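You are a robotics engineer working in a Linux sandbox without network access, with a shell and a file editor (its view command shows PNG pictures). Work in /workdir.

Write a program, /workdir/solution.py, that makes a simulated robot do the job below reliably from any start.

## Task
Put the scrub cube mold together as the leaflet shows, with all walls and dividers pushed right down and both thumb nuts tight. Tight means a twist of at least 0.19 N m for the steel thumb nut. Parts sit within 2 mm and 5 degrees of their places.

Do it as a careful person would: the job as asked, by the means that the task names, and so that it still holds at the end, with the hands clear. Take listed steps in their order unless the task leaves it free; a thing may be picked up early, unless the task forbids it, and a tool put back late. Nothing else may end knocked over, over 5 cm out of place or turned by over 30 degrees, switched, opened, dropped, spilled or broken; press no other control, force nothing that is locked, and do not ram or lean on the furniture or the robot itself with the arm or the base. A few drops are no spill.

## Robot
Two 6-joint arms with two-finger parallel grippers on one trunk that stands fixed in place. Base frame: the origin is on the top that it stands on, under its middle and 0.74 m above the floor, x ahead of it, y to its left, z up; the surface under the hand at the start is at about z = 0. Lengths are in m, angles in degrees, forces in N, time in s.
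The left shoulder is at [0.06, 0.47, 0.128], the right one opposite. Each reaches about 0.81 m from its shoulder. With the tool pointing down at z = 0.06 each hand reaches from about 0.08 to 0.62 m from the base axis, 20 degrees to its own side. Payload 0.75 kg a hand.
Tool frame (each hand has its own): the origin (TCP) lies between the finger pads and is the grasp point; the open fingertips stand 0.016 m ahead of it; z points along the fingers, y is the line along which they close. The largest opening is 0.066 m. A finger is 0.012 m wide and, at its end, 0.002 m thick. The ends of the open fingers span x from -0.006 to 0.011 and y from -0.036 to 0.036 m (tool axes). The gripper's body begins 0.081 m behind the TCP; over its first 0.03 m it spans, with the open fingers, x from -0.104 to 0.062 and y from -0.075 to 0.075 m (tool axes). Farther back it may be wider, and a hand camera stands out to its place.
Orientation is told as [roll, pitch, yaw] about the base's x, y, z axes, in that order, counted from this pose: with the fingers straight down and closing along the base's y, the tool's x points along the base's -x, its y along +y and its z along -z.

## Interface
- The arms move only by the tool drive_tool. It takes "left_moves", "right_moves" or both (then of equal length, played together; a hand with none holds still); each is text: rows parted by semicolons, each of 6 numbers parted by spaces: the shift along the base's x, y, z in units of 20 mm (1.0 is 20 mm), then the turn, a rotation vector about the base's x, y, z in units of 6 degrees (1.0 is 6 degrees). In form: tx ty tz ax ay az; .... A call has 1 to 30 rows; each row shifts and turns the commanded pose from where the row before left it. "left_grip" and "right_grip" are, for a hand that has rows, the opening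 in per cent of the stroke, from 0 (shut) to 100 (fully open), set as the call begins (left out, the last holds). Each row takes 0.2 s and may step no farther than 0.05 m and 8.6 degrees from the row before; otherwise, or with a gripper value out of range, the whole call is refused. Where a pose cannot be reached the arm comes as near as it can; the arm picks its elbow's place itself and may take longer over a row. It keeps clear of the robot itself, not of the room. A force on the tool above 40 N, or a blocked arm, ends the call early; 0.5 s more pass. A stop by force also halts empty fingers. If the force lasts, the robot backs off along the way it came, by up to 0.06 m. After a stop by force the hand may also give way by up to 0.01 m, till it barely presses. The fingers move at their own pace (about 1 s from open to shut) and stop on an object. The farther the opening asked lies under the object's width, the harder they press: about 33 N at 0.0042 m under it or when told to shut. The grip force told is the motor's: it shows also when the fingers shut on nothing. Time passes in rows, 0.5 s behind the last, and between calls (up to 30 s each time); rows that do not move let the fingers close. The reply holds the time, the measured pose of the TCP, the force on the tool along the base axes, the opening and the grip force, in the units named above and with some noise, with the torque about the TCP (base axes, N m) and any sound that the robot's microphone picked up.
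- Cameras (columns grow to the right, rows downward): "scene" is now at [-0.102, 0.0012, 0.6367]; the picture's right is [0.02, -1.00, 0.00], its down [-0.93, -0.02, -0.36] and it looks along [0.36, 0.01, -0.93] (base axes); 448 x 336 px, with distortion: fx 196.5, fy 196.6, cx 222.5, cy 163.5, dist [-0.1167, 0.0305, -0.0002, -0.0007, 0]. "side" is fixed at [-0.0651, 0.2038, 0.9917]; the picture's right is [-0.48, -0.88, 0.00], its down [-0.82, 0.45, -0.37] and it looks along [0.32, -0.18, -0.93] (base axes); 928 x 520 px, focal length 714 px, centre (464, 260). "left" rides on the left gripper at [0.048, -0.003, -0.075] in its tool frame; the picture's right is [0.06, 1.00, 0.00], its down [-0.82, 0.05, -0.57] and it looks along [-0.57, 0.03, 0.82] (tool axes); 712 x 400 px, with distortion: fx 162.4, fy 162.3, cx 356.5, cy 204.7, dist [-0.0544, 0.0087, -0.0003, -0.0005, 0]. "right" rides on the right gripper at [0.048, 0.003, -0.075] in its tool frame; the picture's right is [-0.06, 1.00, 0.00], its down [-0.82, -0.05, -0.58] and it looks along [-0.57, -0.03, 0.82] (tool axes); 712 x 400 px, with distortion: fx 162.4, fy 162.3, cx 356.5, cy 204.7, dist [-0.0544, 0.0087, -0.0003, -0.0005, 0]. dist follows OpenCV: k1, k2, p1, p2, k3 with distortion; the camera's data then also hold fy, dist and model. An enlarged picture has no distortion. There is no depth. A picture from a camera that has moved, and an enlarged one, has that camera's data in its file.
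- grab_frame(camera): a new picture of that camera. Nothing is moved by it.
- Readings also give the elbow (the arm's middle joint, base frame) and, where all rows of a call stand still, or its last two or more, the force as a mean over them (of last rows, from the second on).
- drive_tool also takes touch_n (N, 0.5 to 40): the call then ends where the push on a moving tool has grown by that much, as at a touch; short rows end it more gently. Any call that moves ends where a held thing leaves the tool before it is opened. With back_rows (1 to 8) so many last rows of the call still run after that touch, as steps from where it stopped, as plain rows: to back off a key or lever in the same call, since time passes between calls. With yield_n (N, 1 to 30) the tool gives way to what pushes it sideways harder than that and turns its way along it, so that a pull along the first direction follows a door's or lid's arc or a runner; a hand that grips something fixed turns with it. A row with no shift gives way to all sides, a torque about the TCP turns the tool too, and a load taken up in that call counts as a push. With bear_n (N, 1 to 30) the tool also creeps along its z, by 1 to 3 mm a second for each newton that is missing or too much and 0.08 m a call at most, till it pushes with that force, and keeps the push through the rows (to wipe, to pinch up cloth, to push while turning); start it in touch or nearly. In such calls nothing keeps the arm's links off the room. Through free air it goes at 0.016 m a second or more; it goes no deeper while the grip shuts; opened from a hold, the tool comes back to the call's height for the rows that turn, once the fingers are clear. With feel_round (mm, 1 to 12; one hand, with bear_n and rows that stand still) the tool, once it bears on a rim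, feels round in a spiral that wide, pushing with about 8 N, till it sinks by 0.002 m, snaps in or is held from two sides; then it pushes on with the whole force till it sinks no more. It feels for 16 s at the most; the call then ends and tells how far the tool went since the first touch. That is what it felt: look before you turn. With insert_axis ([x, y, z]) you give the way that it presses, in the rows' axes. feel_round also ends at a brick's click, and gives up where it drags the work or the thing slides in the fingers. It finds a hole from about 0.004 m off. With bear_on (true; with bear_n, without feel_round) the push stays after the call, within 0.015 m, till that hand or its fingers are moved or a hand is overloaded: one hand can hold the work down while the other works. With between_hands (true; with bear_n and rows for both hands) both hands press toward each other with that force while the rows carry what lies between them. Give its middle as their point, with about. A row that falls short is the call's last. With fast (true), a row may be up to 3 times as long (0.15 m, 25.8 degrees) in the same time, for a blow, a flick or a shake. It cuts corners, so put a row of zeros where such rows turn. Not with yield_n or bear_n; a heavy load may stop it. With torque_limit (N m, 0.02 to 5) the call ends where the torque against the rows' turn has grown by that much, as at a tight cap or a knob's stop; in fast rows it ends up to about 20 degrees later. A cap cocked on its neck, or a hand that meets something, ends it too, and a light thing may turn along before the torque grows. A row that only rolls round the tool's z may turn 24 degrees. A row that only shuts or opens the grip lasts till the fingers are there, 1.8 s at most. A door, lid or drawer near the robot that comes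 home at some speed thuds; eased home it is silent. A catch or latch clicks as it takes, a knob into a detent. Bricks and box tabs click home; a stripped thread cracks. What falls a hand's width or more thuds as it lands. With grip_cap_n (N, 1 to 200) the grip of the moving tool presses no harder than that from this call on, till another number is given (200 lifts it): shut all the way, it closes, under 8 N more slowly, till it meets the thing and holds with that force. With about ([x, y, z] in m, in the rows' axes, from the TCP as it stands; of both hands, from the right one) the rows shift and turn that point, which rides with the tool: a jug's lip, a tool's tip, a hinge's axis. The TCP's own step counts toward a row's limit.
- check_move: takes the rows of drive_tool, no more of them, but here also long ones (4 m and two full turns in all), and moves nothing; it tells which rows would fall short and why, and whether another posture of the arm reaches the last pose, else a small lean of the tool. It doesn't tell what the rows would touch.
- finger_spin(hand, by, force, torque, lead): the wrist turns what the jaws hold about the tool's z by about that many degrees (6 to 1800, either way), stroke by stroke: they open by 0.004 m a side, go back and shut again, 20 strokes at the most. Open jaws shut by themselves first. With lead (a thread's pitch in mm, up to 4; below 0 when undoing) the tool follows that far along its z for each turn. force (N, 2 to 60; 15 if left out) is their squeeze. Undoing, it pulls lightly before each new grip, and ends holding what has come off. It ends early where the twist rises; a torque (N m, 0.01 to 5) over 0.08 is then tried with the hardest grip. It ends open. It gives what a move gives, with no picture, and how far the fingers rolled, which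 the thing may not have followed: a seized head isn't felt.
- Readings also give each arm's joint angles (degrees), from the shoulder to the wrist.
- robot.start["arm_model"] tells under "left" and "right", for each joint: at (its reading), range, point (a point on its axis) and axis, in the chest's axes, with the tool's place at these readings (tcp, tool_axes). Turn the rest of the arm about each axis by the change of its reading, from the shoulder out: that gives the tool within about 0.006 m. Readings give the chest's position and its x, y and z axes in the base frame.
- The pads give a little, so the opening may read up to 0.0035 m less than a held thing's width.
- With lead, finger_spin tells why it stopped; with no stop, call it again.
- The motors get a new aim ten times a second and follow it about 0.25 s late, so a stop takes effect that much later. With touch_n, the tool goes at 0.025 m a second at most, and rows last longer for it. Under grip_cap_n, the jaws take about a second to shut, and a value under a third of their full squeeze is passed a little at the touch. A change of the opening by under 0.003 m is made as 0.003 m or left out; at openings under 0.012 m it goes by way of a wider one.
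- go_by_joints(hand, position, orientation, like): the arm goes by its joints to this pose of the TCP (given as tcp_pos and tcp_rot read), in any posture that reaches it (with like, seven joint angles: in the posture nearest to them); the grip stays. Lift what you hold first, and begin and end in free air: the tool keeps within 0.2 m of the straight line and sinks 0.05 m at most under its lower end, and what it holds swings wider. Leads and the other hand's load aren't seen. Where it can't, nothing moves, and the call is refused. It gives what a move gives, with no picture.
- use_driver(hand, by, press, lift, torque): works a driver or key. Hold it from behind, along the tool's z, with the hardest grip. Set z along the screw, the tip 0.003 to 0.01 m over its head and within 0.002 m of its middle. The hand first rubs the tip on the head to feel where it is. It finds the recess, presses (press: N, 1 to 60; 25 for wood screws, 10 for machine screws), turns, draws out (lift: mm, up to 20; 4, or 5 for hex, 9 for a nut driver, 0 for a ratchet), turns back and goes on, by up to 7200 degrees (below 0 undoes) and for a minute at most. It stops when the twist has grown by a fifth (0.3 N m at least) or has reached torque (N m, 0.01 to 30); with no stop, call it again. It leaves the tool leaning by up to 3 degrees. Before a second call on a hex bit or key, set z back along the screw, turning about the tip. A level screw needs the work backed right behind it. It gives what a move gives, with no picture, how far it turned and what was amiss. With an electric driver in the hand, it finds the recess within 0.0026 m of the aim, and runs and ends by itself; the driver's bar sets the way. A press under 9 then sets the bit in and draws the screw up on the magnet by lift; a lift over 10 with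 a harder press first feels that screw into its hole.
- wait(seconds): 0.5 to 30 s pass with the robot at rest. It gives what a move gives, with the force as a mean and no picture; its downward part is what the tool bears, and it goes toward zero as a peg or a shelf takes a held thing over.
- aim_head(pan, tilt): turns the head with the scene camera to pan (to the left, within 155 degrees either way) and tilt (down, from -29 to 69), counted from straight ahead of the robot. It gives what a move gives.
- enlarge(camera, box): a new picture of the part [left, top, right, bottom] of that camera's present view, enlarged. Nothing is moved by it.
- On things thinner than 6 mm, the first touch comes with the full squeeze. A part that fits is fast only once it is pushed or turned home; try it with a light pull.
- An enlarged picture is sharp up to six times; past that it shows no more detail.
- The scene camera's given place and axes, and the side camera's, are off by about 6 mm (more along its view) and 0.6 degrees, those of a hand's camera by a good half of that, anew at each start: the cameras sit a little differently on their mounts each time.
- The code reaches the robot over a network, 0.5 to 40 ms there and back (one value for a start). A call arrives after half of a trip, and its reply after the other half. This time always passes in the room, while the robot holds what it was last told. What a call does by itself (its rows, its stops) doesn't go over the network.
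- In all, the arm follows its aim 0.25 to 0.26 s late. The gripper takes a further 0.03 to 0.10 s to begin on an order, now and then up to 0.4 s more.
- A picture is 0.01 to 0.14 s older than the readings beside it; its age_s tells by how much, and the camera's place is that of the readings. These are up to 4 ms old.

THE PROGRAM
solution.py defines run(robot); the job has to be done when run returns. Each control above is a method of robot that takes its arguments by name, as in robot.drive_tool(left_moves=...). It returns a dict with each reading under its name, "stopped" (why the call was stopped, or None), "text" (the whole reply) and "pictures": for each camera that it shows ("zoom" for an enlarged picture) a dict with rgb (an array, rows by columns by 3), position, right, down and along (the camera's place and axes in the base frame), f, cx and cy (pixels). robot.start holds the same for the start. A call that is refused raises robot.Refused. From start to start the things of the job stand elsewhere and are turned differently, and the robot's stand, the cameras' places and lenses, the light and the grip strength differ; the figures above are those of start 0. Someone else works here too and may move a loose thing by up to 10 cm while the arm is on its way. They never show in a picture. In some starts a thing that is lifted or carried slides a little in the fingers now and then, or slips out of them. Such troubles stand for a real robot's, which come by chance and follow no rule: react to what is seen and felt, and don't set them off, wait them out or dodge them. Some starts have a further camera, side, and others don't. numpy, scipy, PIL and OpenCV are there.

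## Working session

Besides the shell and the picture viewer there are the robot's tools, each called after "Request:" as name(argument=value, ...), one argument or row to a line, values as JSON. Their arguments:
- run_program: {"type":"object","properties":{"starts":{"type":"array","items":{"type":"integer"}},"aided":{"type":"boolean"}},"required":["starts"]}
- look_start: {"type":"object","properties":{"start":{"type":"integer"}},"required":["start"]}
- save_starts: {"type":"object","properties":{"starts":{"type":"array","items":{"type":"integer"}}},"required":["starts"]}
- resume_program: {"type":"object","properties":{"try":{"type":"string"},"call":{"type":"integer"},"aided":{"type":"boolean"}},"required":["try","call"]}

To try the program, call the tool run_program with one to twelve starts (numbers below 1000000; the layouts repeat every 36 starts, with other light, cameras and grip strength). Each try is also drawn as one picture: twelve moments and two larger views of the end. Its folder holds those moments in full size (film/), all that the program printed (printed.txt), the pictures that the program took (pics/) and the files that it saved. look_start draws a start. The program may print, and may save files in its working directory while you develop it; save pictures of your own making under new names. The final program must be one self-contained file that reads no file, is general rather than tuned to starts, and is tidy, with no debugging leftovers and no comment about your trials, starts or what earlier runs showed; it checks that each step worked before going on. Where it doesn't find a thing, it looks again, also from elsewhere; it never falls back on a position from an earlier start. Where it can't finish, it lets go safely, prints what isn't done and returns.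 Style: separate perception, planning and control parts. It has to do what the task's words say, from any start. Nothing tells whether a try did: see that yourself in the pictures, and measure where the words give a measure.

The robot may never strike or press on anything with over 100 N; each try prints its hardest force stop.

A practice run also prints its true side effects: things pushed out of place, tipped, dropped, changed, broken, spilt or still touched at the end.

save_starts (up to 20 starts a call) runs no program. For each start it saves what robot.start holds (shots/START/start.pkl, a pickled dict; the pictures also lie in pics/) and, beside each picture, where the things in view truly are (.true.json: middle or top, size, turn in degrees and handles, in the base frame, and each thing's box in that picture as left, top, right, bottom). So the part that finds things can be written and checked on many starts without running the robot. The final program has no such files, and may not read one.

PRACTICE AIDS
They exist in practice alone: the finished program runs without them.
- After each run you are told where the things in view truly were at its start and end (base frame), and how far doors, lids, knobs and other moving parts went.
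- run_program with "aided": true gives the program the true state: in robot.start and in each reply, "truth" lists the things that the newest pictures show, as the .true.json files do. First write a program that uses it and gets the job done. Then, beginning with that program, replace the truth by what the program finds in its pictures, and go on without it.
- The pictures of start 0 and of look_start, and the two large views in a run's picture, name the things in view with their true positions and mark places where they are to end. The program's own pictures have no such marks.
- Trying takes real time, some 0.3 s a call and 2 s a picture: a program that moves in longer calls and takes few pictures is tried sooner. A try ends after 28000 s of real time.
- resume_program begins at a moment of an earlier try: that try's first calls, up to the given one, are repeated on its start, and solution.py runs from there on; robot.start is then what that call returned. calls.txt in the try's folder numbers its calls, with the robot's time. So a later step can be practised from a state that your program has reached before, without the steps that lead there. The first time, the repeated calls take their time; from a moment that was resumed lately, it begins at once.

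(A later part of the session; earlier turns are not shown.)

```bash
cd /workdir && wc -l src/*.py && cat dev/mk.sh && cat src/10_geometry.py src/20_shapes.py
```

```text
   94 src/10_geometry.py
  236 src/20_shapes.py
   43 src/25_paint.py
  279 src/30_edges.py
  208 src/40_survey.py
  122 src/42_sight.py
  190 src/45_plan.py
  241 src/50_arm.py
  272 src/70_skills.py
  160 src/90_main.py
 1845 total
#!/bin/bash
# usage: mk.sh [dev files...]  -> solution.py
cd /workdir; cat src/[1-9]*.py > solution.py
for f in "$@"; do echo >> solution.py; cat dev/$f >> solution.py; done
python3 -m py_compile solution.py && wc -l solution.py
import contextlib
import copy
import itertools

import cv2
import numpy as np
from scipy.spatial import ConvexHull
from scipy.spatial.transform import Rotation

MM = 1e-3
DEG = np.pi / 180
X, Y, Z = np.eye(3)


# ======================================================================
# Geometry: poses are 4 x 4 matrices, small motions are [shift, turn]
# ======================================================================

def turn(vector):
    return Rotation.from_rotvec(vector).as_matrix()


def turn_vector(rotation):
    return Rotation.from_matrix(rotation).as_rotvec()


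def pose(position=(0, 0, 0), rotation=np.eye(3)):
    result = np.eye(4)
    result[:3, :3], result[:3, 3] = rotation, position
    return result


def flat_pose(x, y, z, yaw=0.0):
    return pose((x, y, z), turn(Z * yaw))


def inverse(frame):
    return pose(-frame[:3, :3].T @ frame[:3, 3], frame[:3, :3].T)


def apply(frame, points):
    return np.asarray(points) @ frame[:3, :3].T + frame[:3, 3]


def shifted(frame, shift):
    return pose(frame[:3, 3] + shift, frame[:3, :3])


def motion(step, pivot):
    """The rigid motion that turns by step[3:] about pivot and shifts by step[:3]."""
    rotation = turn(step[3:])
    return pose(pivot - rotation @ pivot + step[:3], rotation)


def stepped(frame, step):
    return pose(frame[:3, 3] + step[:3], turn(step[3:]) @ frame[:3, :3])


def step_between(start, goal):
    return np.r_[goal[:3, 3] - start[:3, 3], turn_vector(goal[:3, :3] @ start[:3, :3].T)]


def norm(vector):
    return float(np.linalg.norm(vector))


def unit(vectors):
    return vectors / np.maximum(np.linalg.norm(vectors, axis=-1, keepdims=True), 1e-12)


def heading(vector):
    return float(np.arctan2(vector[1], vector[0]))


def wrap(angle):
    return (angle + np.pi) % (2 * np.pi) - np.pi


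def spread(shift_mm, turn_deg, axes=np.eye(3)):
    """Square root of the covariance of a small motion, from deviations along the given axes."""
    result = np.zeros((6, 6))
    result[:3, :3] = axes * (np.ones(3) * shift_mm * MM)
    result[3:, 3:] = axes * (np.ones(3) * turn_deg * DEG)
    return result


DOWNWARD = np.diag([-1.0, 1.0, -1.0])


def downward(position, yaw):
    """A hand with its fingers straight down; its camera is on the side opposite to yaw."""
    return pose(position, turn(Z * yaw) @ DOWNWARD)


# ======================================================================
# The kit: shapes in their own frames (x along, y across, z up)
# ======================================================================

class Shape:
    """Edges to match in pictures and convex solids that hide things. Built in mm, kept in m."""

    def __init__(self, name, size):
        self.name = name
        self.size = np.array(size, float) * MM
        self.thin = size[1] < 5
        self.edges = np.zeros((0, 4, 3))      # two ends, then the normals of the two faces
        self.paints = []
        self.rods = []                        # upright cylinders: centre, radius, low, high, paint
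        self.solids = []                      # half spaces [normal, offset]
        self.hulls = []

    def add_edge(self, a, b, normal_a, normal_b, paint):
        edge = [np.multiply(a, MM), np.multiply(b, MM), normal_a, normal_b]
        self.edges = np.concatenate([self.edges, [edge]])
        self.paints.append(paint)

    def add_solid(self, corners):
        corners = np.array(corners, float) * MM
        self.solids.append(np.unique(ConvexHull(corners).equations.round(7), axis=0))
        self.hulls.append(corners)

    def add_box(self, xs, ys, zs):
        self.add_solid(list(itertools.product(xs, ys, zs)))

    def add_prism(self, outline, low, high, paint, axes=np.eye(3), ribs=True, rims=(0, 1)):
        """Edges of an anticlockwise outline drawn out along the third of the axes."""
        points = np.array(outline, float)
        along = unit(np.roll(points, -1, 0) - points)
        normals = np.c_[along[:, 1], -along[:, 0]] @ axes[:2]
        points = points @ axes[:2]
        for i, a in enumerate(points):
            b = points[(i + 1) % len(points)]
            for rim in rims:
                lift = axes[2] * (low, high)[rim]
                self.add_edge(a + lift, b + lift, normals[i], axes[2] * (2 * rim - 1), paint)
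            if ribs:
                self.add_edge(a + axes[2] * low, a + axes[2] * high, normals[i - 1], normals[i], paint)

    def add_rod(self, x, y, radius, low, high, paint):
        self.rods.append((np.array([x, y, 0]) * MM, radius * MM, low * MM, high * MM, paint))
        self.add_solid([(*p, z) for p in circle(x, y, radius - 0.2, 10) for z in (low, high)])

    def add_hole(self, x, y, radius, z):
        self.add_prism(circle(x, y, radius, 12), z, z, "hole", ribs=False, rims=(1,))
        self.edges[-12:, 2] = -Z


def circle(x, y, radius, count):
    """A polygon whose sides touch the circle at their middles."""
    angles = np.arange(count) * 2 * np.pi / count
    return [x, y] + radius / np.cos(np.pi / count) * np.c_[np.cos(angles), np.sin(angles)]


def rectangle(length, width):
    return np.array([(-1, -1), (1, -1), (1, 1), (-1, 1)]) * [length / 2, width / 2]


def wall_shape(name, size, grooves, paint):
    """A wall whose grooves (middle, width, depth) open toward -y."""
    shape = Shape(name, size)
    x, y, z = np.array(size) / 2
    outline, ends = [(-x, -y)], [-x]
    for middle, width, depth in grooves:
        a, b = middle - width / 2, middle + width / 2
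        outline += [(a, -y), (a, depth - y), (b, depth - y), (b, -y)]
        ends += [a, b]
    shape.add_prism(outline + [(x, -y), (x, y), (-x, y)], -z, z, paint)
    shape.add_box((-x, x), (grooves[0][2] - y, y), (-z, z))
    for span in np.reshape(ends + [x], (-1, 2)):
        shape.add_box(span, (-y, y), (-z, z))
    return shape


def divider_shape(name, length, slots, slots_up, paint):
    shape = Shape(name, (length, 3, 44))
    x, z, side = length / 2, 22, 1 if slots_up else -1
    notches, ends = [], [-x]
    for middle in slots:
        a, b = middle - 1.9, middle + 1.9
        mouth, throat = side * z, side * (z - 2)
        notches += [(a - 0.8, mouth), (a, throat), (a, 0), (b, 0), (b, throat), (b + 0.8, mouth)]
        ends += [a, b]
    foot = [(-x, 1.5 - z), (1.5 - x, -z)] + ([] if slots_up else notches) + [(x - 1.5, -z), (x, 1.5 - z)]
    top = [(x, z)] + (notches[::-1] if slots_up else []) + [(-x, z)]
    shape.add_prism(foot + top, -1.5, 1.5, paint, axes=np.array([X, Z, -Y]))
    shape.add_box((-x, x), (-1.5, 1.5), (0, -side * z))
    for span in np.reshape(ends + [x], (-1, 2)):
        shape.add_box(span, (-1.5, 1.5), (-z, z))
    return shape


def long_wall_shape():
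    grooves = [(-74.5, 12.8, 5), (-35, 3.8, 5), (0, 3.8, 5), (35, 3.8, 5), (74.5, 12.8, 5)]
    shape = wall_shape("long wall", (187.8, 23.9, 39.9), grooves, "pine")
    shape.add_hole(17.5, 3, 3.5, 19.95)
    return shape


def nut_shape():
    shape = Shape("thumb nut", (26, 26, 16))
    shape.add_rod(0, 0, 12.7, -2, 7.3, "knurl")
    shape.add_rod(0, 0, 7.5, -8, -2, "knurl")
    shape.add_prism(circle(0, 0, 12.35, 32), 8, 8, "steel", ribs=False, rims=(1,))
    shape.add_hole(0, 0, 3, 8)
    return shape


def base_shape():
    """The mold base; its origin is the middle of its foot."""
    shape = Shape("mold base", (200, 160, 68))
    shape.add_prism(rectangle(199.8, 159.8), 2.3, 15.05, "slate")
    shape.add_box((-99.9, 99.9), (-79.9, 79.9), (2.3, 15))
    shape.add_prism(rectangle(176.3, 101.55), 15.5, 19.5, "liner", ribs=False, rims=(1,))
    shape.add_box((-88, 88), (-50.7, 50.7), (14, 19.3))
    for side in (1, -1):
        shape.add_rod(17.5 * side, 66 * side, 3, 15.5, 66.5, "stud")
    return shape


def board_shape():
    """The parts board; its origin is the middle of its top."""
    shape = Shape("parts board", (680, 270, 9))
    shape.add_prism(rectangle(679.4, 269.4), -9, -0.3, "maple", ribs=False, rims=(1,))
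    shape.add_box((-339.7, 339.7), (-134.7, 134.7), (-9, -1.5))
    return shape


def finger_shape(opening):
    """The outline of both fingertips as the hand's camera sees it, in the tool's frame."""
    shape = Shape("fingers", (0, 0, 0))
    for side in (1, -1):
        outline = np.array([(13.1, 8.4, -4.5), (9.5, 0.3, 14), (9, 0, 16.5), (-1.9, 0, 16.5), (-12.1, 2.8, -13.5)])
        outline[:, 1] = side * (outline[:, 1] + opening / MM / 2)
        shape.add_edge(outline[0], outline[1], X - Z, X + 2 * Z, "finger")
        for a, b in zip(outline[2:], outline[3:]):
            shape.add_edge(a, b, -side * Y, Z - X, "finger")
    return shape


def hand_shape(opening):
    """What the gripper hides, in the tool's frame."""
    shape, half = Shape("hand", (0, 0, 0)), opening / MM / 2
    for side in (1, -1):
        tip = itertools.product((-3, 10), side * (half + np.array([-0.7, 2.5])), [17.5])
        knuckle = itertools.product((-23, 23), side * (half + np.array([3.5, 26])), [-42])
        shape.add_solid([*tip, *knuckle])
        shape.add_box((-34, 30), (side * (half + 3.5), side * (half + 32)), (-81, -38))
    shape.add_box((-104, 40), (-75, 75), (-140, -77))
    return shape


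LONG_WALL = long_wall_shape()
SHORT_WALL = wall_shape("short wall", (111, 11.8, 35.9), [(-17.5, 3.9, 3.9), (17.5, 3.9, 3.9)], "walnut")
LONG_DIVIDER = divider_shape("long divider", 144, (-35, 0, 35), True, "teal")
SHORT_DIVIDER = divider_shape("short divider", 111, (-17.5, 17.5), False, "pink")
NUT = nut_shape()
BASE = base_shape()
BOARD = board_shape()
PAD = np.array([3.5, 0, 13.5]) * MM      # where the fingertips pinch, in the tool's frame


def mistakable_turns(part):
    """No turn, and the half turns that keep a part's outline but not its grooves, slots or hole."""
    lying = abs(part.pose[2, 2]) < 0.95
    axes = {LONG_WALL: [Z, X, Y], SHORT_WALL: [Z], NUT: []}.get(part.shape, [X] if lying else [])
    return [pose(rotation=turn(np.pi * axis)) for axis in (0 * Z, *axes)]


class Body:
    """A shape at a pose in the room."""

    def __init__(self, shape, at):
        self.shape, self.pose = shape, at

    @property
    def centre(self):
        return self.pose[:3, 3]

    def corners(self):
        return apply(self.pose, np.concatenate(self.shape.hulls))

    def covers(self, points, margin=0.0):
        """Which points lie over or under the body."""
        return np.all(np.abs(apply(inverse(self.pose), points)[..., :2]) < self.shape.size[:2] / 2 + margin, axis=-1)

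    def contains(self, points, margin):
        local = np.c_[apply(inverse(self.pose), points), np.ones(len(points))]
        return np.any([np.all(local @ solid.T < margin, axis=1) for solid in self.shape.solids], axis=0)


class Kit:
    """What is known of the base, the board and the parts."""

    def __init__(self, base, board):
        self.base, self.board, self.loose = base, board, []
        self.placed = {}      # part: its seat on the base

    def mold(self):
        return [self.base, *self.placed]

    def bodies(self, but=()):
        return [body for body in self.mold() + self.loose if body not in but]

    def place(self, part, seat):
        self.loose.remove(part)
        self.placed[part] = seat

    def ground(self, points):
        """Points of the table, lifted onto the board and the mold, without those where the leaflet stands."""
        on_board = apply(inverse(self.board.pose), points)
        points = points[(on_board[:, 1] < BOARD.size[1] / 2) | (np.abs(on_board[:, 0]) > 0.2)]
        lift = BOARD.size[2] * self.board.covers(points) + (0.045 if self.placed else 0.02) * self.base.covers(points)
        return points + lift[:, None] * Z

    def settle(self, part):
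        """Takes a part that seems to stand nearly level on the board or the table to do just that."""
        foot = part.centre[2] - part.shape.size[2] / 2
        for level in (0, BOARD.size[2]):
            if part.pose[2, 2] > np.cos(3 * DEG) and abs(foot - level) < 2.5 * MM:
                set_level([part], level + part.shape.size[2] / 2, part.centre)


def set_level(bodies, height, pivot):
    """Tips and lifts the bodies together till the first stands upright with its centre at the height."""
    tip = motion(np.r_[0, 0, 0, np.cross(bodies[0].pose[:3, 2], Z)], pivot)
    tip[2, 3] += height - apply(tip, bodies[0].centre)[2]
    for body in bodies:
        body.pose = tip @ body.pose
```

```bash
cd /workdir && cat src/50_arm.py
```

```text
# ======================================================================
# Control: the arms
# ======================================================================

class Chain:
    """An arm's six joints as the robot's own model gives them."""
    USED = [0, 1, 3, 4, 5, 6]

    def __init__(self, model, chest):
        self.zero = np.radians(model["at"])[self.USED]
        self.limits = np.radians(model["range"])[self.USED]
        self.points = np.array(model["point"])[self.USED] + chest
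        self.axes = unit(np.array(model["axis"])[self.USED])
        self.tool = pose(np.add(model["tcp"], chest), turn(turn_vector(np.transpose(model["tool_axes"]))))

    def forward(self, joints):
        """The tool's pose and its rate of change with each joint."""
        frame, points, axes = np.eye(4), [], []
        for point, axis, angle in zip(self.points, self.axes, joints - self.zero):
            points.append(apply(frame, point))
            axes.append(frame[:3, :3] @ axis)
            frame = frame @ motion(np.r_[0, 0, 0, axis * angle], point)
        tool = frame @ self.tool
        return tool, np.c_[np.cross(axes, tool[:3, 3] - points), axes].T

    def solve(self, goal, joints):
        for _ in range(60):
            tool, rates = self.forward(joints)
            change = np.linalg.solve(rates.T @ rates + 1e-6 * np.eye(6), rates.T @ step_between(tool, goal))
            joints = joints + change * min(1, 0.5 / max(norm(change), 1e-9))
            if norm(change) < 1e-6:
                break
        return wrap(joints)


def lead(joints, change):
    """How far the motors' aims must lead: the joints sag under the arm's weight and rub against a change."""
    upper_arm, forearm = np.sin(joints[1]), np.sin(joints[1] + joints[2])
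    sag = np.array([0, 0.8 * upper_arm + 0.77 * forearm, 0.46 * forearm, 0, 0, 0])
    friction = np.array([0.16, 0.39, 0.29, 0.18, 0.24, 0.22]) + 0.32 * np.abs(sag)
    return (friction * np.tanh(change / (0.05 * DEG)) - sag) * DEG


class Calibration:
    """Where the hand truly is for given joint readings, learnt from what its camera sees."""
    JOINTS = np.array([1.5, 1.2, 1.2, 3, 2.5, 3]) * DEG
    WRIST, STAND = spread(0.8, 0.4), spread([7, 7, 3], [0.3, 0.3, 0.8])
    UNEXPLAINED = spread(0.4, 0.12)

    def __init__(self, chain):
        self.chain, self.state, self.sightings = chain, np.zeros(18), []
        self.covariance = np.eye(18)

    def frames(self):
        wrist = stepped(np.eye(4), self.WRIST @ self.state[6:12])
        return motion(self.STAND @ self.state[12:], self.chain.tool[:3, 3]), wrist

    def model(self, joints):
        stand, wrist = self.frames()
        tool, rates = self.chain.forward(joints + self.JOINTS * self.state[:6])
        lever = np.eye(6)
        lever[:3, 3:] = np.cross(np.eye(3), tool[:3, 3] - self.chain.tool[:3, 3]).T
        turned = np.kron(np.eye(2), tool[:3, :3])
        return stand @ tool @ wrist, np.c_[rates * self.JOINTS, turned @ self.WRIST, lever @ self.STAND]

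    def hand(self, joints):
        return self.model(joints)[0]

    def tool_for(self, hand):
        stand, wrist = self.frames()
        return inverse(stand) @ hand @ inverse(wrist)

    def joints_for(self, hand, near):
        return wrap(self.chain.solve(self.tool_for(hand), near) - self.JOINTS * self.state[:6])

    def doubt(self, joints):
        rates = self.model(joints)[1]
        return np.linalg.cholesky(rates @ self.covariance @ rates.T + 6 * self.UNEXPLAINED ** 2)

    def learn(self, joints, hand, covariance):
        whiten = np.linalg.inv(np.linalg.cholesky(4 * covariance + self.UNEXPLAINED ** 2))
        self.sightings.append((joints, hand, whiten))
        for _ in range(2):
            normal, right = np.eye(18), -self.state
            for at, seen, weight in self.sightings:
                expected, rates = self.model(at)
                miss, rates = weight @ step_between(expected, seen), weight @ rates
                trust = 1 / (1 + miss @ miss / 40) if len(self.sightings) > 4 else 1
                normal, right = normal + trust * rates.T @ rates, right + trust * rates.T @ miss
            self.covariance = np.linalg.inv(normal)
            self.state = self.state + self.covariance @ right


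class Arm:
    """One arm. Its poses are those of the fingers in the room, not the motors' readings."""
    STROKE = 0.066
    ROW_UNITS = np.r_[[0.02] * 3, [6 * DEG] * 3]

    def __init__(self, robot, side):
        self.robot, self.side, self.sign = robot, side, 1 if side == "left" else -1
        self.chain = Chain(robot.start["arm_model"][side], robot.start["chest position"])
        self.calibration = Calibration(self.chain)
        self.take_readings(robot.start)
        self.lens = robot.start["pictures"].get(side) or robot.grab_frame(camera=side)["pictures"][side]
        self.told_mount = self.mount = inverse(self.reading) @ camera_pose(self.lens)
        self.command = self.reading
        self.part = None
        self.hold = self.steady_hold = None      # the part's pose in the hand: as last seen, and since it last slid

    def take_readings(self, reply):
        angles = Rotation.from_euler("xyz", reply[self.side + "_tcp_rot"], degrees=True).as_matrix()
        self.joints = np.radians(reply[self.side + "_joint angles"])[Chain.USED]
        self.set_reading(pose(reply[self.side + "_tcp_pos"], angles @ DOWNWARD))
        self.opening = reply[self.side + "_width"]
        self.force = np.array(reply[self.side + "_ft_force"])
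        self.torque = np.array(reply[self.side + "_ft_torque"])

    def set_reading(self, reading):
        self.reading, self.joints = reading, self.chain.solve(reading, self.joints)

    def call(self, control, **arguments):
        reply = getattr(self.robot, control)(**arguments)
        self.take_readings(reply)
        return reply

    @property
    def hand(self):
        return self.calibration.hand(self.joints)

    def body(self):
        return Body(hand_shape(self.opening), self.hand)

    def load(self):
        self.part.pose = self.hand @ self.hold
        return self.part

    def wrist_from_shoulder(self, hand):
        return apply(hand @ inverse(self.chain.tool), self.chain.points[4]) - self.chain.points[1]

    def stretch(self, hand):
        return norm(self.wrist_from_shoulder(self.calibration.tool_for(hand)))

    def within_reach(self, hand):
        """The pose, drawn toward the shoulder as far as the arm's length asks."""
        wrist = self.wrist_from_shoulder(self.calibration.tool_for(hand))
        excess = norm(wrist[:2]) - np.sqrt(FULL_REACH ** 2 - wrist[2] ** 2)
        return shifted(hand, -unit(wrist * [1, 1, 0]) * max(excess, 0))

    def joints_for(self, hand):
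        """The joint readings for a pose, in the posture that the arm had at the start."""
        swing = wrap(heading(self.wrist_from_shoulder(hand)) - heading(self.wrist_from_shoulder(self.chain.tool)))
        near = self.chain.zero + np.eye(6)[0] * swing * self.chain.axes[0, 2]
        tool, rates = self.chain.forward(near)
        left_over = tool[:3, :3].T @ hand[:3, :3]
        roll = np.arctan2(left_over[1, 0] - left_over[0, 1], left_over[0, 0] + left_over[1, 1])
        near[5] += roll * rates[3:, 5] @ tool[:3, 2]
        return self.calibration.joints_for(hand, near)

    def picture(self, points, most=5.0):
        view = enlarged(self.robot, self.side, self.lens, apply(inverse(self.hand @ self.mount), points), most)
        self.set_reading(view.pose @ inverse(self.told_mount))
        view.pose = self.hand @ self.mount
        return view

    def drive(self, rows, opening=None, **options):
        """Plays the rows; returns why they were stopped, or None."""
        if opening is not None:
            options[self.side + "_grip"] = float(np.clip(100 * opening / self.STROKE, 0, 100))
        for chunk in np.array_split(np.array(rows, float), -(-len(rows) // 30)):
            text = "; ".join(" ".join(f"{number:.5f}" for number in row / self.ROW_UNITS) for row in chunk)
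            stopped = self.call("drive_tool", **{self.side + "_moves": text}, **options)["stopped"]
            if stopped:
                self.command = self.reading
                self.swing(self.joints)
                return stopped
            for row in chunk:
                self.command = stepped(self.command, row)
        return None

    def follow(self, path, **options):
        """Takes the joints through the path, a row for each of its points."""
        changes = np.diff([self.joints, *path], axis=0)
        aims = [self.command] + [self.chain.forward(at + lead(at, change))[0] for at, change in zip(path, changes)]
        rows = []
        for row in map(step_between, aims, aims[1:]):
            count = int(max(norm(row[:3]) / 0.049, norm(row[3:]) / (8.5 * DEG))) + 1
            rows += [row / count] * count
        return self.drive(rows, **options)

    def straight_path(self, start, end, pace):
        """Joints that take the hand along a straight line, turning the way round that the wrist allows."""
        a, b = (self.chain.forward(joints)[0] for joints in (start, end))
        turns = [self.chain.forward(joints)[0] for joints in np.linspace(start, end, 5)]
        angle = sum(norm(step[3:]) for step in map(step_between, turns, turns[1:]))
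        count = int(max(norm(b[:3, 3] - a[:3, 3]) / pace, angle / (7 * DEG))) + 1
        return [self.chain.solve(pose(position, self.chain.forward(joints)[0][:3, :3]), joints) for position, joints
                in zip(np.linspace(a[:3, 3], b[:3, 3], count + 1)[1:], np.linspace(start, end, count + 1)[1:])]

    def go(self, *goals, pace=0.025, **options):
        """Goes through the goals in straight lines, by pace a row."""
        stops = [self.joints] + [self.joints_for(self.within_reach(goal)) for goal in goals]
        return self.follow([joints for start, end in zip(stops, stops[1:])
                            for joints in self.straight_path(start, end, pace)], **options)

    def miss(self, goal):
        return step_between(self.hand, goal)

    def swing(self, joints):
        """Has the robot take the joints there itself, which also sets its commanded pose afresh."""
        aim = self.chain.forward(joints + lead(joints, joints - self.joints))[0]
        angles = Rotation.from_matrix(aim[:3, :3] @ DOWNWARD).as_euler("xyz", degrees=True)
        try:
            reply = self.call("go_by_joints", hand=self.side, position=aim[:3, 3].tolist(),
                              orientation=angles.tolist(), like=np.insert(np.degrees(joints), 2, 0).tolist())
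        except self.robot.Refused:
            return False
        self.command = self.reading if reply["stopped"] else aim
        return not reply["stopped"]

    def swing_to(self, goal):
        """A long way through free air with an empty hand."""
        if not self.swing(self.joints_for(self.within_reach(goal))):
            self.go(goal)

    def roll_wrist(self, angle, pace=23 * DEG, **options):
        """Turns the hand about its own axis; positive is the way that drives a screw home."""
        count = max(1, int(np.ceil(abs(angle) / pace)))
        return self.drive([np.r_[0, 0, 0, self.command[:3, 2] * angle / count]] * count, **options)

    def wrist_room(self, sense):
        """How far the wrist can still roll in that sense."""
        joint_sense = sense * np.sign(self.chain.axes[5] @ self.chain.tool[:3, 2])
        return float(np.max(joint_sense * (self.chain.limits[5] - self.joints[5])))

    def rest(self, seconds=0.5):
        self.call("wait", seconds=seconds)

    def set_fingers(self, opening, **options):
        self.drive(np.zeros((1, 6)), opening, **options)
```

```bash
cd /workdir && cat src/70_skills.py
```

```text
# ======================================================================
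# Control: taking, lowering and tightening
# ======================================================================

TIGHT = 0.19
CLEAR = 0.099          # the studs and all that is built stay under this height


class Trouble(Exception):
    """A move did not work out."""


class Handler:
    """Takes a part with one arm and one grip, and lets it go again."""

    def __init__(self, arm, other, kit, part, grip):
        self.arm, self.other, self.kit, self.part, self.grip = arm, other, kit, part, grip
        self.width = pinched_width(part.shape, grip)
        self.origin = part.pose

    def go(self, *goals, **options):
        stopped = self.arm.go(*goals, **options)
        if stopped:
            raise Trouble(stopped)

    def line_up(self, goal):
        for _ in range(3):
            self.go(goal, pace=0.005)
            miss = self.arm.miss(goal)
            if norm(miss[:2]) < 0.8 * MM and norm(miss[3:]) < 0.5 * DEG:
                return

    def rise(self):
        """Straight up till the hand and its load are above everything."""
        arm = self.arm
        lift = CLEAR - (arm.load() if arm.part else arm.body()).corners()[:, 2].min()
        if lift > 0.004:
            self.go(shifted(arm.hand, Z * lift), pace=0.02)

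    def surroundings(self):
        return self.kit.bodies(but=[self.part]) + [self.arm.body(), self.other.body()]

    def short_of_grip(self, distance):
        return self.part.pose @ self.grip @ pose(-Z * distance)

    def find_part(self, shift_mm, turn_deg, view=None):
        part = self.part
        self.kit.settle(part)
        level = part.pose[2, 2] > np.cos(3 * DEG)
        doubts = ([shift_mm, shift_mm, 1], [1.2, 0.5, turn_deg]) if level else (shift_mm, 1.5 * turn_deg)
        if not measure_part([view or close_view(self.arm, part, 2.5 * shift_mm * MM)], part, self.surroundings(), *doubts):
            raise Trouble(f"the {part.shape.name} is not where it was")

    def approach(self):
        """Looks at the part from close by; tells whether it is the way round that the grip was chosen for."""
        arm, above = self.arm, self.short_of_grip(0.07)
        above[2, 3] = max(above[2, 3], CLEAR + 0.02)
        self.rise()
        arm.swing_to(above)
        arm.set_fingers(min(self.width + 0.02, arm.STROKE))
        view = close_view(arm, self.part, 0.01)
        if is_other_way_round([view], self.part, self.surroundings()):
            return False
        self.find_part(3, 2, view)
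        return True

    def pinches_part(self):
        return max(self.width - 0.0045, 0.0004) < self.arm.opening < self.width + 0.002

    def holds_part(self):
        return self.arm.part is not None and self.pinches_part()

    def take(self):
        arm = self.arm
        self.go(self.short_of_grip(0.028), pace=0.02)
        self.find_part(1.5, 1)
        for _ in range(4):
            self.go(self.short_of_grip(0), pace=0.012)
            self.find_part(1, 1)
            if norm(arm.miss(self.short_of_grip(0))[:3]) < 1.5 * MM:
                break
        arm.set_fingers(0)
        if not self.pinches_part():
            raise Trouble(f"the fingers did not close on the {self.part.shape.name}")
        arm.part, self.origin = self.part, self.part.pose
        arm.hold = arm.steady_hold = squared(inverse(arm.hand) @ self.part.pose)

    def check_hold(self, views):
        if not (self.pinches_part() and measure_hold(self.arm, self.kit, views)):
            raise Trouble(f"the {self.part.shape.name} is not seen in the fingers")

    def lift(self):
        self.go(shifted(self.arm.hand, Z * 0.02), pace=0.008)
        self.rise()
        self.check_hold([wide_view(self.arm)])

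    def bring(self, goal):
        """Carries the part to a pose over everything, keeping it as level as it was on the way."""
        arm = self.arm
        self.rise()
        start = arm.load().pose
        swing = turn(Z * (heading(goal[:3, 0]) - heading(start[:3, 0])))
        over = pose([*goal[:2, 3], max(goal[2, 3], start[2, 3])], swing @ start[:3, :3])
        self.go(over @ inverse(arm.hold), pose(over[:3, 3], goal[:3, :3]) @ inverse(arm.hold), pace=0.02)
        self.go(goal @ inverse(arm.hold), pace=0.008)

    def open_fingers(self):
        self.arm.follow([self.arm.joints] * 2, opening=max(self.width + 0.016, self.arm.opening))
        self.arm.part = None

    def let_go(self, distance=0.03):
        self.open_fingers()
        self.go(self.arm.hand @ pose(-Z * distance), pace=0.012)


class Fitter(Handler):
    """Puts a part on its seat, while the other hand's camera and the head's watch."""

    def __init__(self, move, other, kit, survey):
        super().__init__(move.arm, other, kit, move.part, move.grip)
        self.move, self.step, self.watchers = move, move.step, [other, survey]

    def side_views(self):
        return side_views(self.watchers, [self.arm.body(), self.other.body()], self.kit, self.part)

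    def look(self):
        """Measures the mold and the held part. A hand sees a thin part only edge on, so the watchers help."""
        arm, view = self.arm, wide_view(self.arm)
        if arm.part:
            arm.load()
        if not measure_mold(arm, self.kit, view):
            raise Trouble("the mold is not where it was")
        if arm.part:
            self.check_hold([view] + (self.side_views() if self.part.shape.thin else []))
        return view

    def foot(self):
        """The middle of the part's underside, as a frame of the part."""
        return pose(-Z * self.part.shape.size[2] / 2)

    def offset(self):
        """How far the part's underside is from its seat, in the seat's axes."""
        seat = seat_of(self.move, self.kit) @ self.foot()
        return step_between(np.eye(4), inverse(seat) @ self.part.pose @ self.foot())

    def end_heights(self):
        offset = self.offset()
        return offset[2] + np.array([1, -1]) * offset[4] * self.part.shape.size[0] / 2

    def dip(self, height):
        """Over grooves, the end that the camera sees best hangs lower, to go in first."""
        entering = self.step.in_grooves and height > self.step.entry - 3.5 * MM
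        return entering * np.sign(self.arm.hold[0, 0]) * 1.4 * MM

    def height(self):
        """How high the part is over its seat; in grooves, the end that lags behind counts."""
        height = self.offset()[2]
        return (self.end_heights() - np.array([1, -1]) * self.dip(height)).max() if self.step.in_grooves else height

    def over_seat(self, height, attempt=0):
        """The hand's pose that holds the part at a height over its seat; each attempt aims at another spot."""
        half = max(self.part.shape.size[0] / 2, 0.05)
        x, y, swing = 0.4 * MM * np.sqrt(attempt) * np.sin(attempt * np.array([2.4, 2.4, 3.9]) + [np.pi / 2, 0, 0])
        aim = pose((x, y, height), turn([0, self.dip(height) / half, swing / half]))
        return seat_of(self.move, self.kit) @ self.foot() @ aim @ inverse(self.arm.hold @ self.foot())

    def has_entered(self):
        return self.step.has_entered(self.part, self.kit.base.pose @ self.move.seat)

    def carry(self):
        self.lift()
        self.rise()
        self.go(self.over_seat(CLEAR - (seat_of(self.move, self.kit) @ self.foot())[2, 3]), pace=0.03)
        self.look()
        self.go(self.over_seat(self.step.entry + 0.008), pace=0.012)

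    def lower(self):
        """Lets the part down. Where it catches, it is lifted a little and tried again a little firmer."""
        ledges, stalls, lowest = self.step.ledges, 0, np.inf
        for _ in range(70):
            self.look()
            height, ends = self.height(), self.end_heights()
            stalls = 0 if height < lowest - 1.0 * MM else stalls + 1
            lowest = lowest if stalls else height
            if ends.max() - ledges[-1] < 1.2 * MM or ends.mean() - ledges[-1] < min(0.7 * stalls, 2.5) * MM:
                return
            binds = self.step.in_grooves and ends.max() < self.step.entry - 2 * MM and abs(self.offset()[4]) > 4 * DEG
            if binds or stalls > 14:
                break
            gaps = np.subtract.outer(ends if self.step.in_grooves else [height], ledges)
            gap = 0 if stalls else gaps[gaps > -1.2 * MM].min(initial=height - ledges[-1])
            if gap > 0.009:
                self.go(self.over_seat(height - min(gap - 2 * MM, 0.005 + self.width / 3)), pace=0.004)
            else:
                hover = self.over_seat(height - max(gap, 0) + 1.5 * MM, stalls)
                self.line_up(hover)
                self.go(shifted(hover, -Z * min(4.5 + 0.4 * stalls, 8) * MM), pace=0.003)
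        raise Trouble(f"the {self.part.shape.name} does not go in")

    def fasten(self):
        """Presses the part home, then eases off."""
        self.go(self.over_seat(-0.007), pace=0.004)
        self.go(self.over_seat(-0.001), pace=0.01)

    def inspect(self, tolerance):
        """Looks at the mold from above and from the sides, and counts the part as placed if it is right down."""
        arm, kit, part = self.arm, self.kit, self.part
        self.go(pose(kit.base.centre + Z * 0.14 - 0.03 * arm.hand[:3, 0], arm.hand[:3, :3]), opening=arm.STROKE)
        part.pose = seat_of(self.move, kit)
        view = self.look()
        part.pose = seat_of(self.move, kit)
        seen = measure_part([view] + self.side_views(), part, self.surroundings(), [0.5, 0.5, 1.5], [0.7, 1, 0.3])
        if not seen or self.end_heights().max() > tolerance or norm(self.offset()[:2]) > 2 * MM:
            raise Trouble(f"the {part.shape.name} is not right down")
        kit.place(part, self.move.seat)
        measure_play(arm, kit, view)


class NutFitter(Fitter):
    """Puts a nut on its stud and screws it tight."""

    def nut_height(self):
        """How far the nut is above its seat."""
        view = self.look()
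        self.part.pose = shifted(seat_of(self.move, self.kit), Z * self.offset()[2])
        if not measure_part([view], self.part, self.surroundings(), [0.3, 0.3, 1], [1, 1, 0]):
            raise Trouble("the thumb nut is not seen on its stud")
        return self.offset()[2]

    def regrip(self, pad, room):
        """Takes the nut afresh at that point of the hand, with room for the wrist to turn it."""
        arm = self.arm
        self.open_fingers()
        arm.roll_wrist(min(max(arm.wrist_room(1) - room, 12 * DEG - arm.wrist_room(-1)), 0))
        self.nut_height()
        top = apply(self.part.pose, self.step.grip_points[0])
        self.line_up(pinch(top, self.step.grip_depth, heading(-arm.hand[:3, 0]), 0, pad))
        arm.set_fingers(0)
        if not self.pinches_part():
            raise Trouble("the fingers did not close on the thumb nut")

    def run_down(self):
        """Runs the nut down its stud by whole turns of the wrist, till it resists."""
        arm = self.arm
        for _ in range(14):
            self.regrip(NUT_IN_HAND, 2 * np.pi)
            self.go(shifted(arm.hand, -Z * MM))
            pace = (23 if self.offset()[2] > 3.2 * MM else 12) * DEG
            if arm.roll_wrist(arm.wrist_room(1) - 12 * DEG, pace, torque_limit=0.11):
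                return
        raise Trouble("the thumb nut does not run down")

    def twist_tight(self):
        """Twists on by small steps till the torque is well over tight, whatever friction adds to its reading."""
        arm, twists = self.arm, [0]
        self.regrip(PAD, 60 * DEG)
        start, pivot = arm.hand, self.part.centre
        for angle in np.arange(2.5, 30, 1.2) * DEG:
            self.go(motion(np.r_[0, 0, 0, -Z * angle], pivot) @ start)
            twists.append(arm.torque[2])
            if np.mean(twists[-2:]) > TIGHT + 0.1:
                return True
        return np.mean(twists[-6:]) > TIGHT + 0.04

    def fasten(self):
        for _ in range(3):
            self.run_down()
            if self.twist_tight() and self.nut_height() < 1.5 * MM:
                return
        raise Trouble("the thumb nut does not get tight")
```

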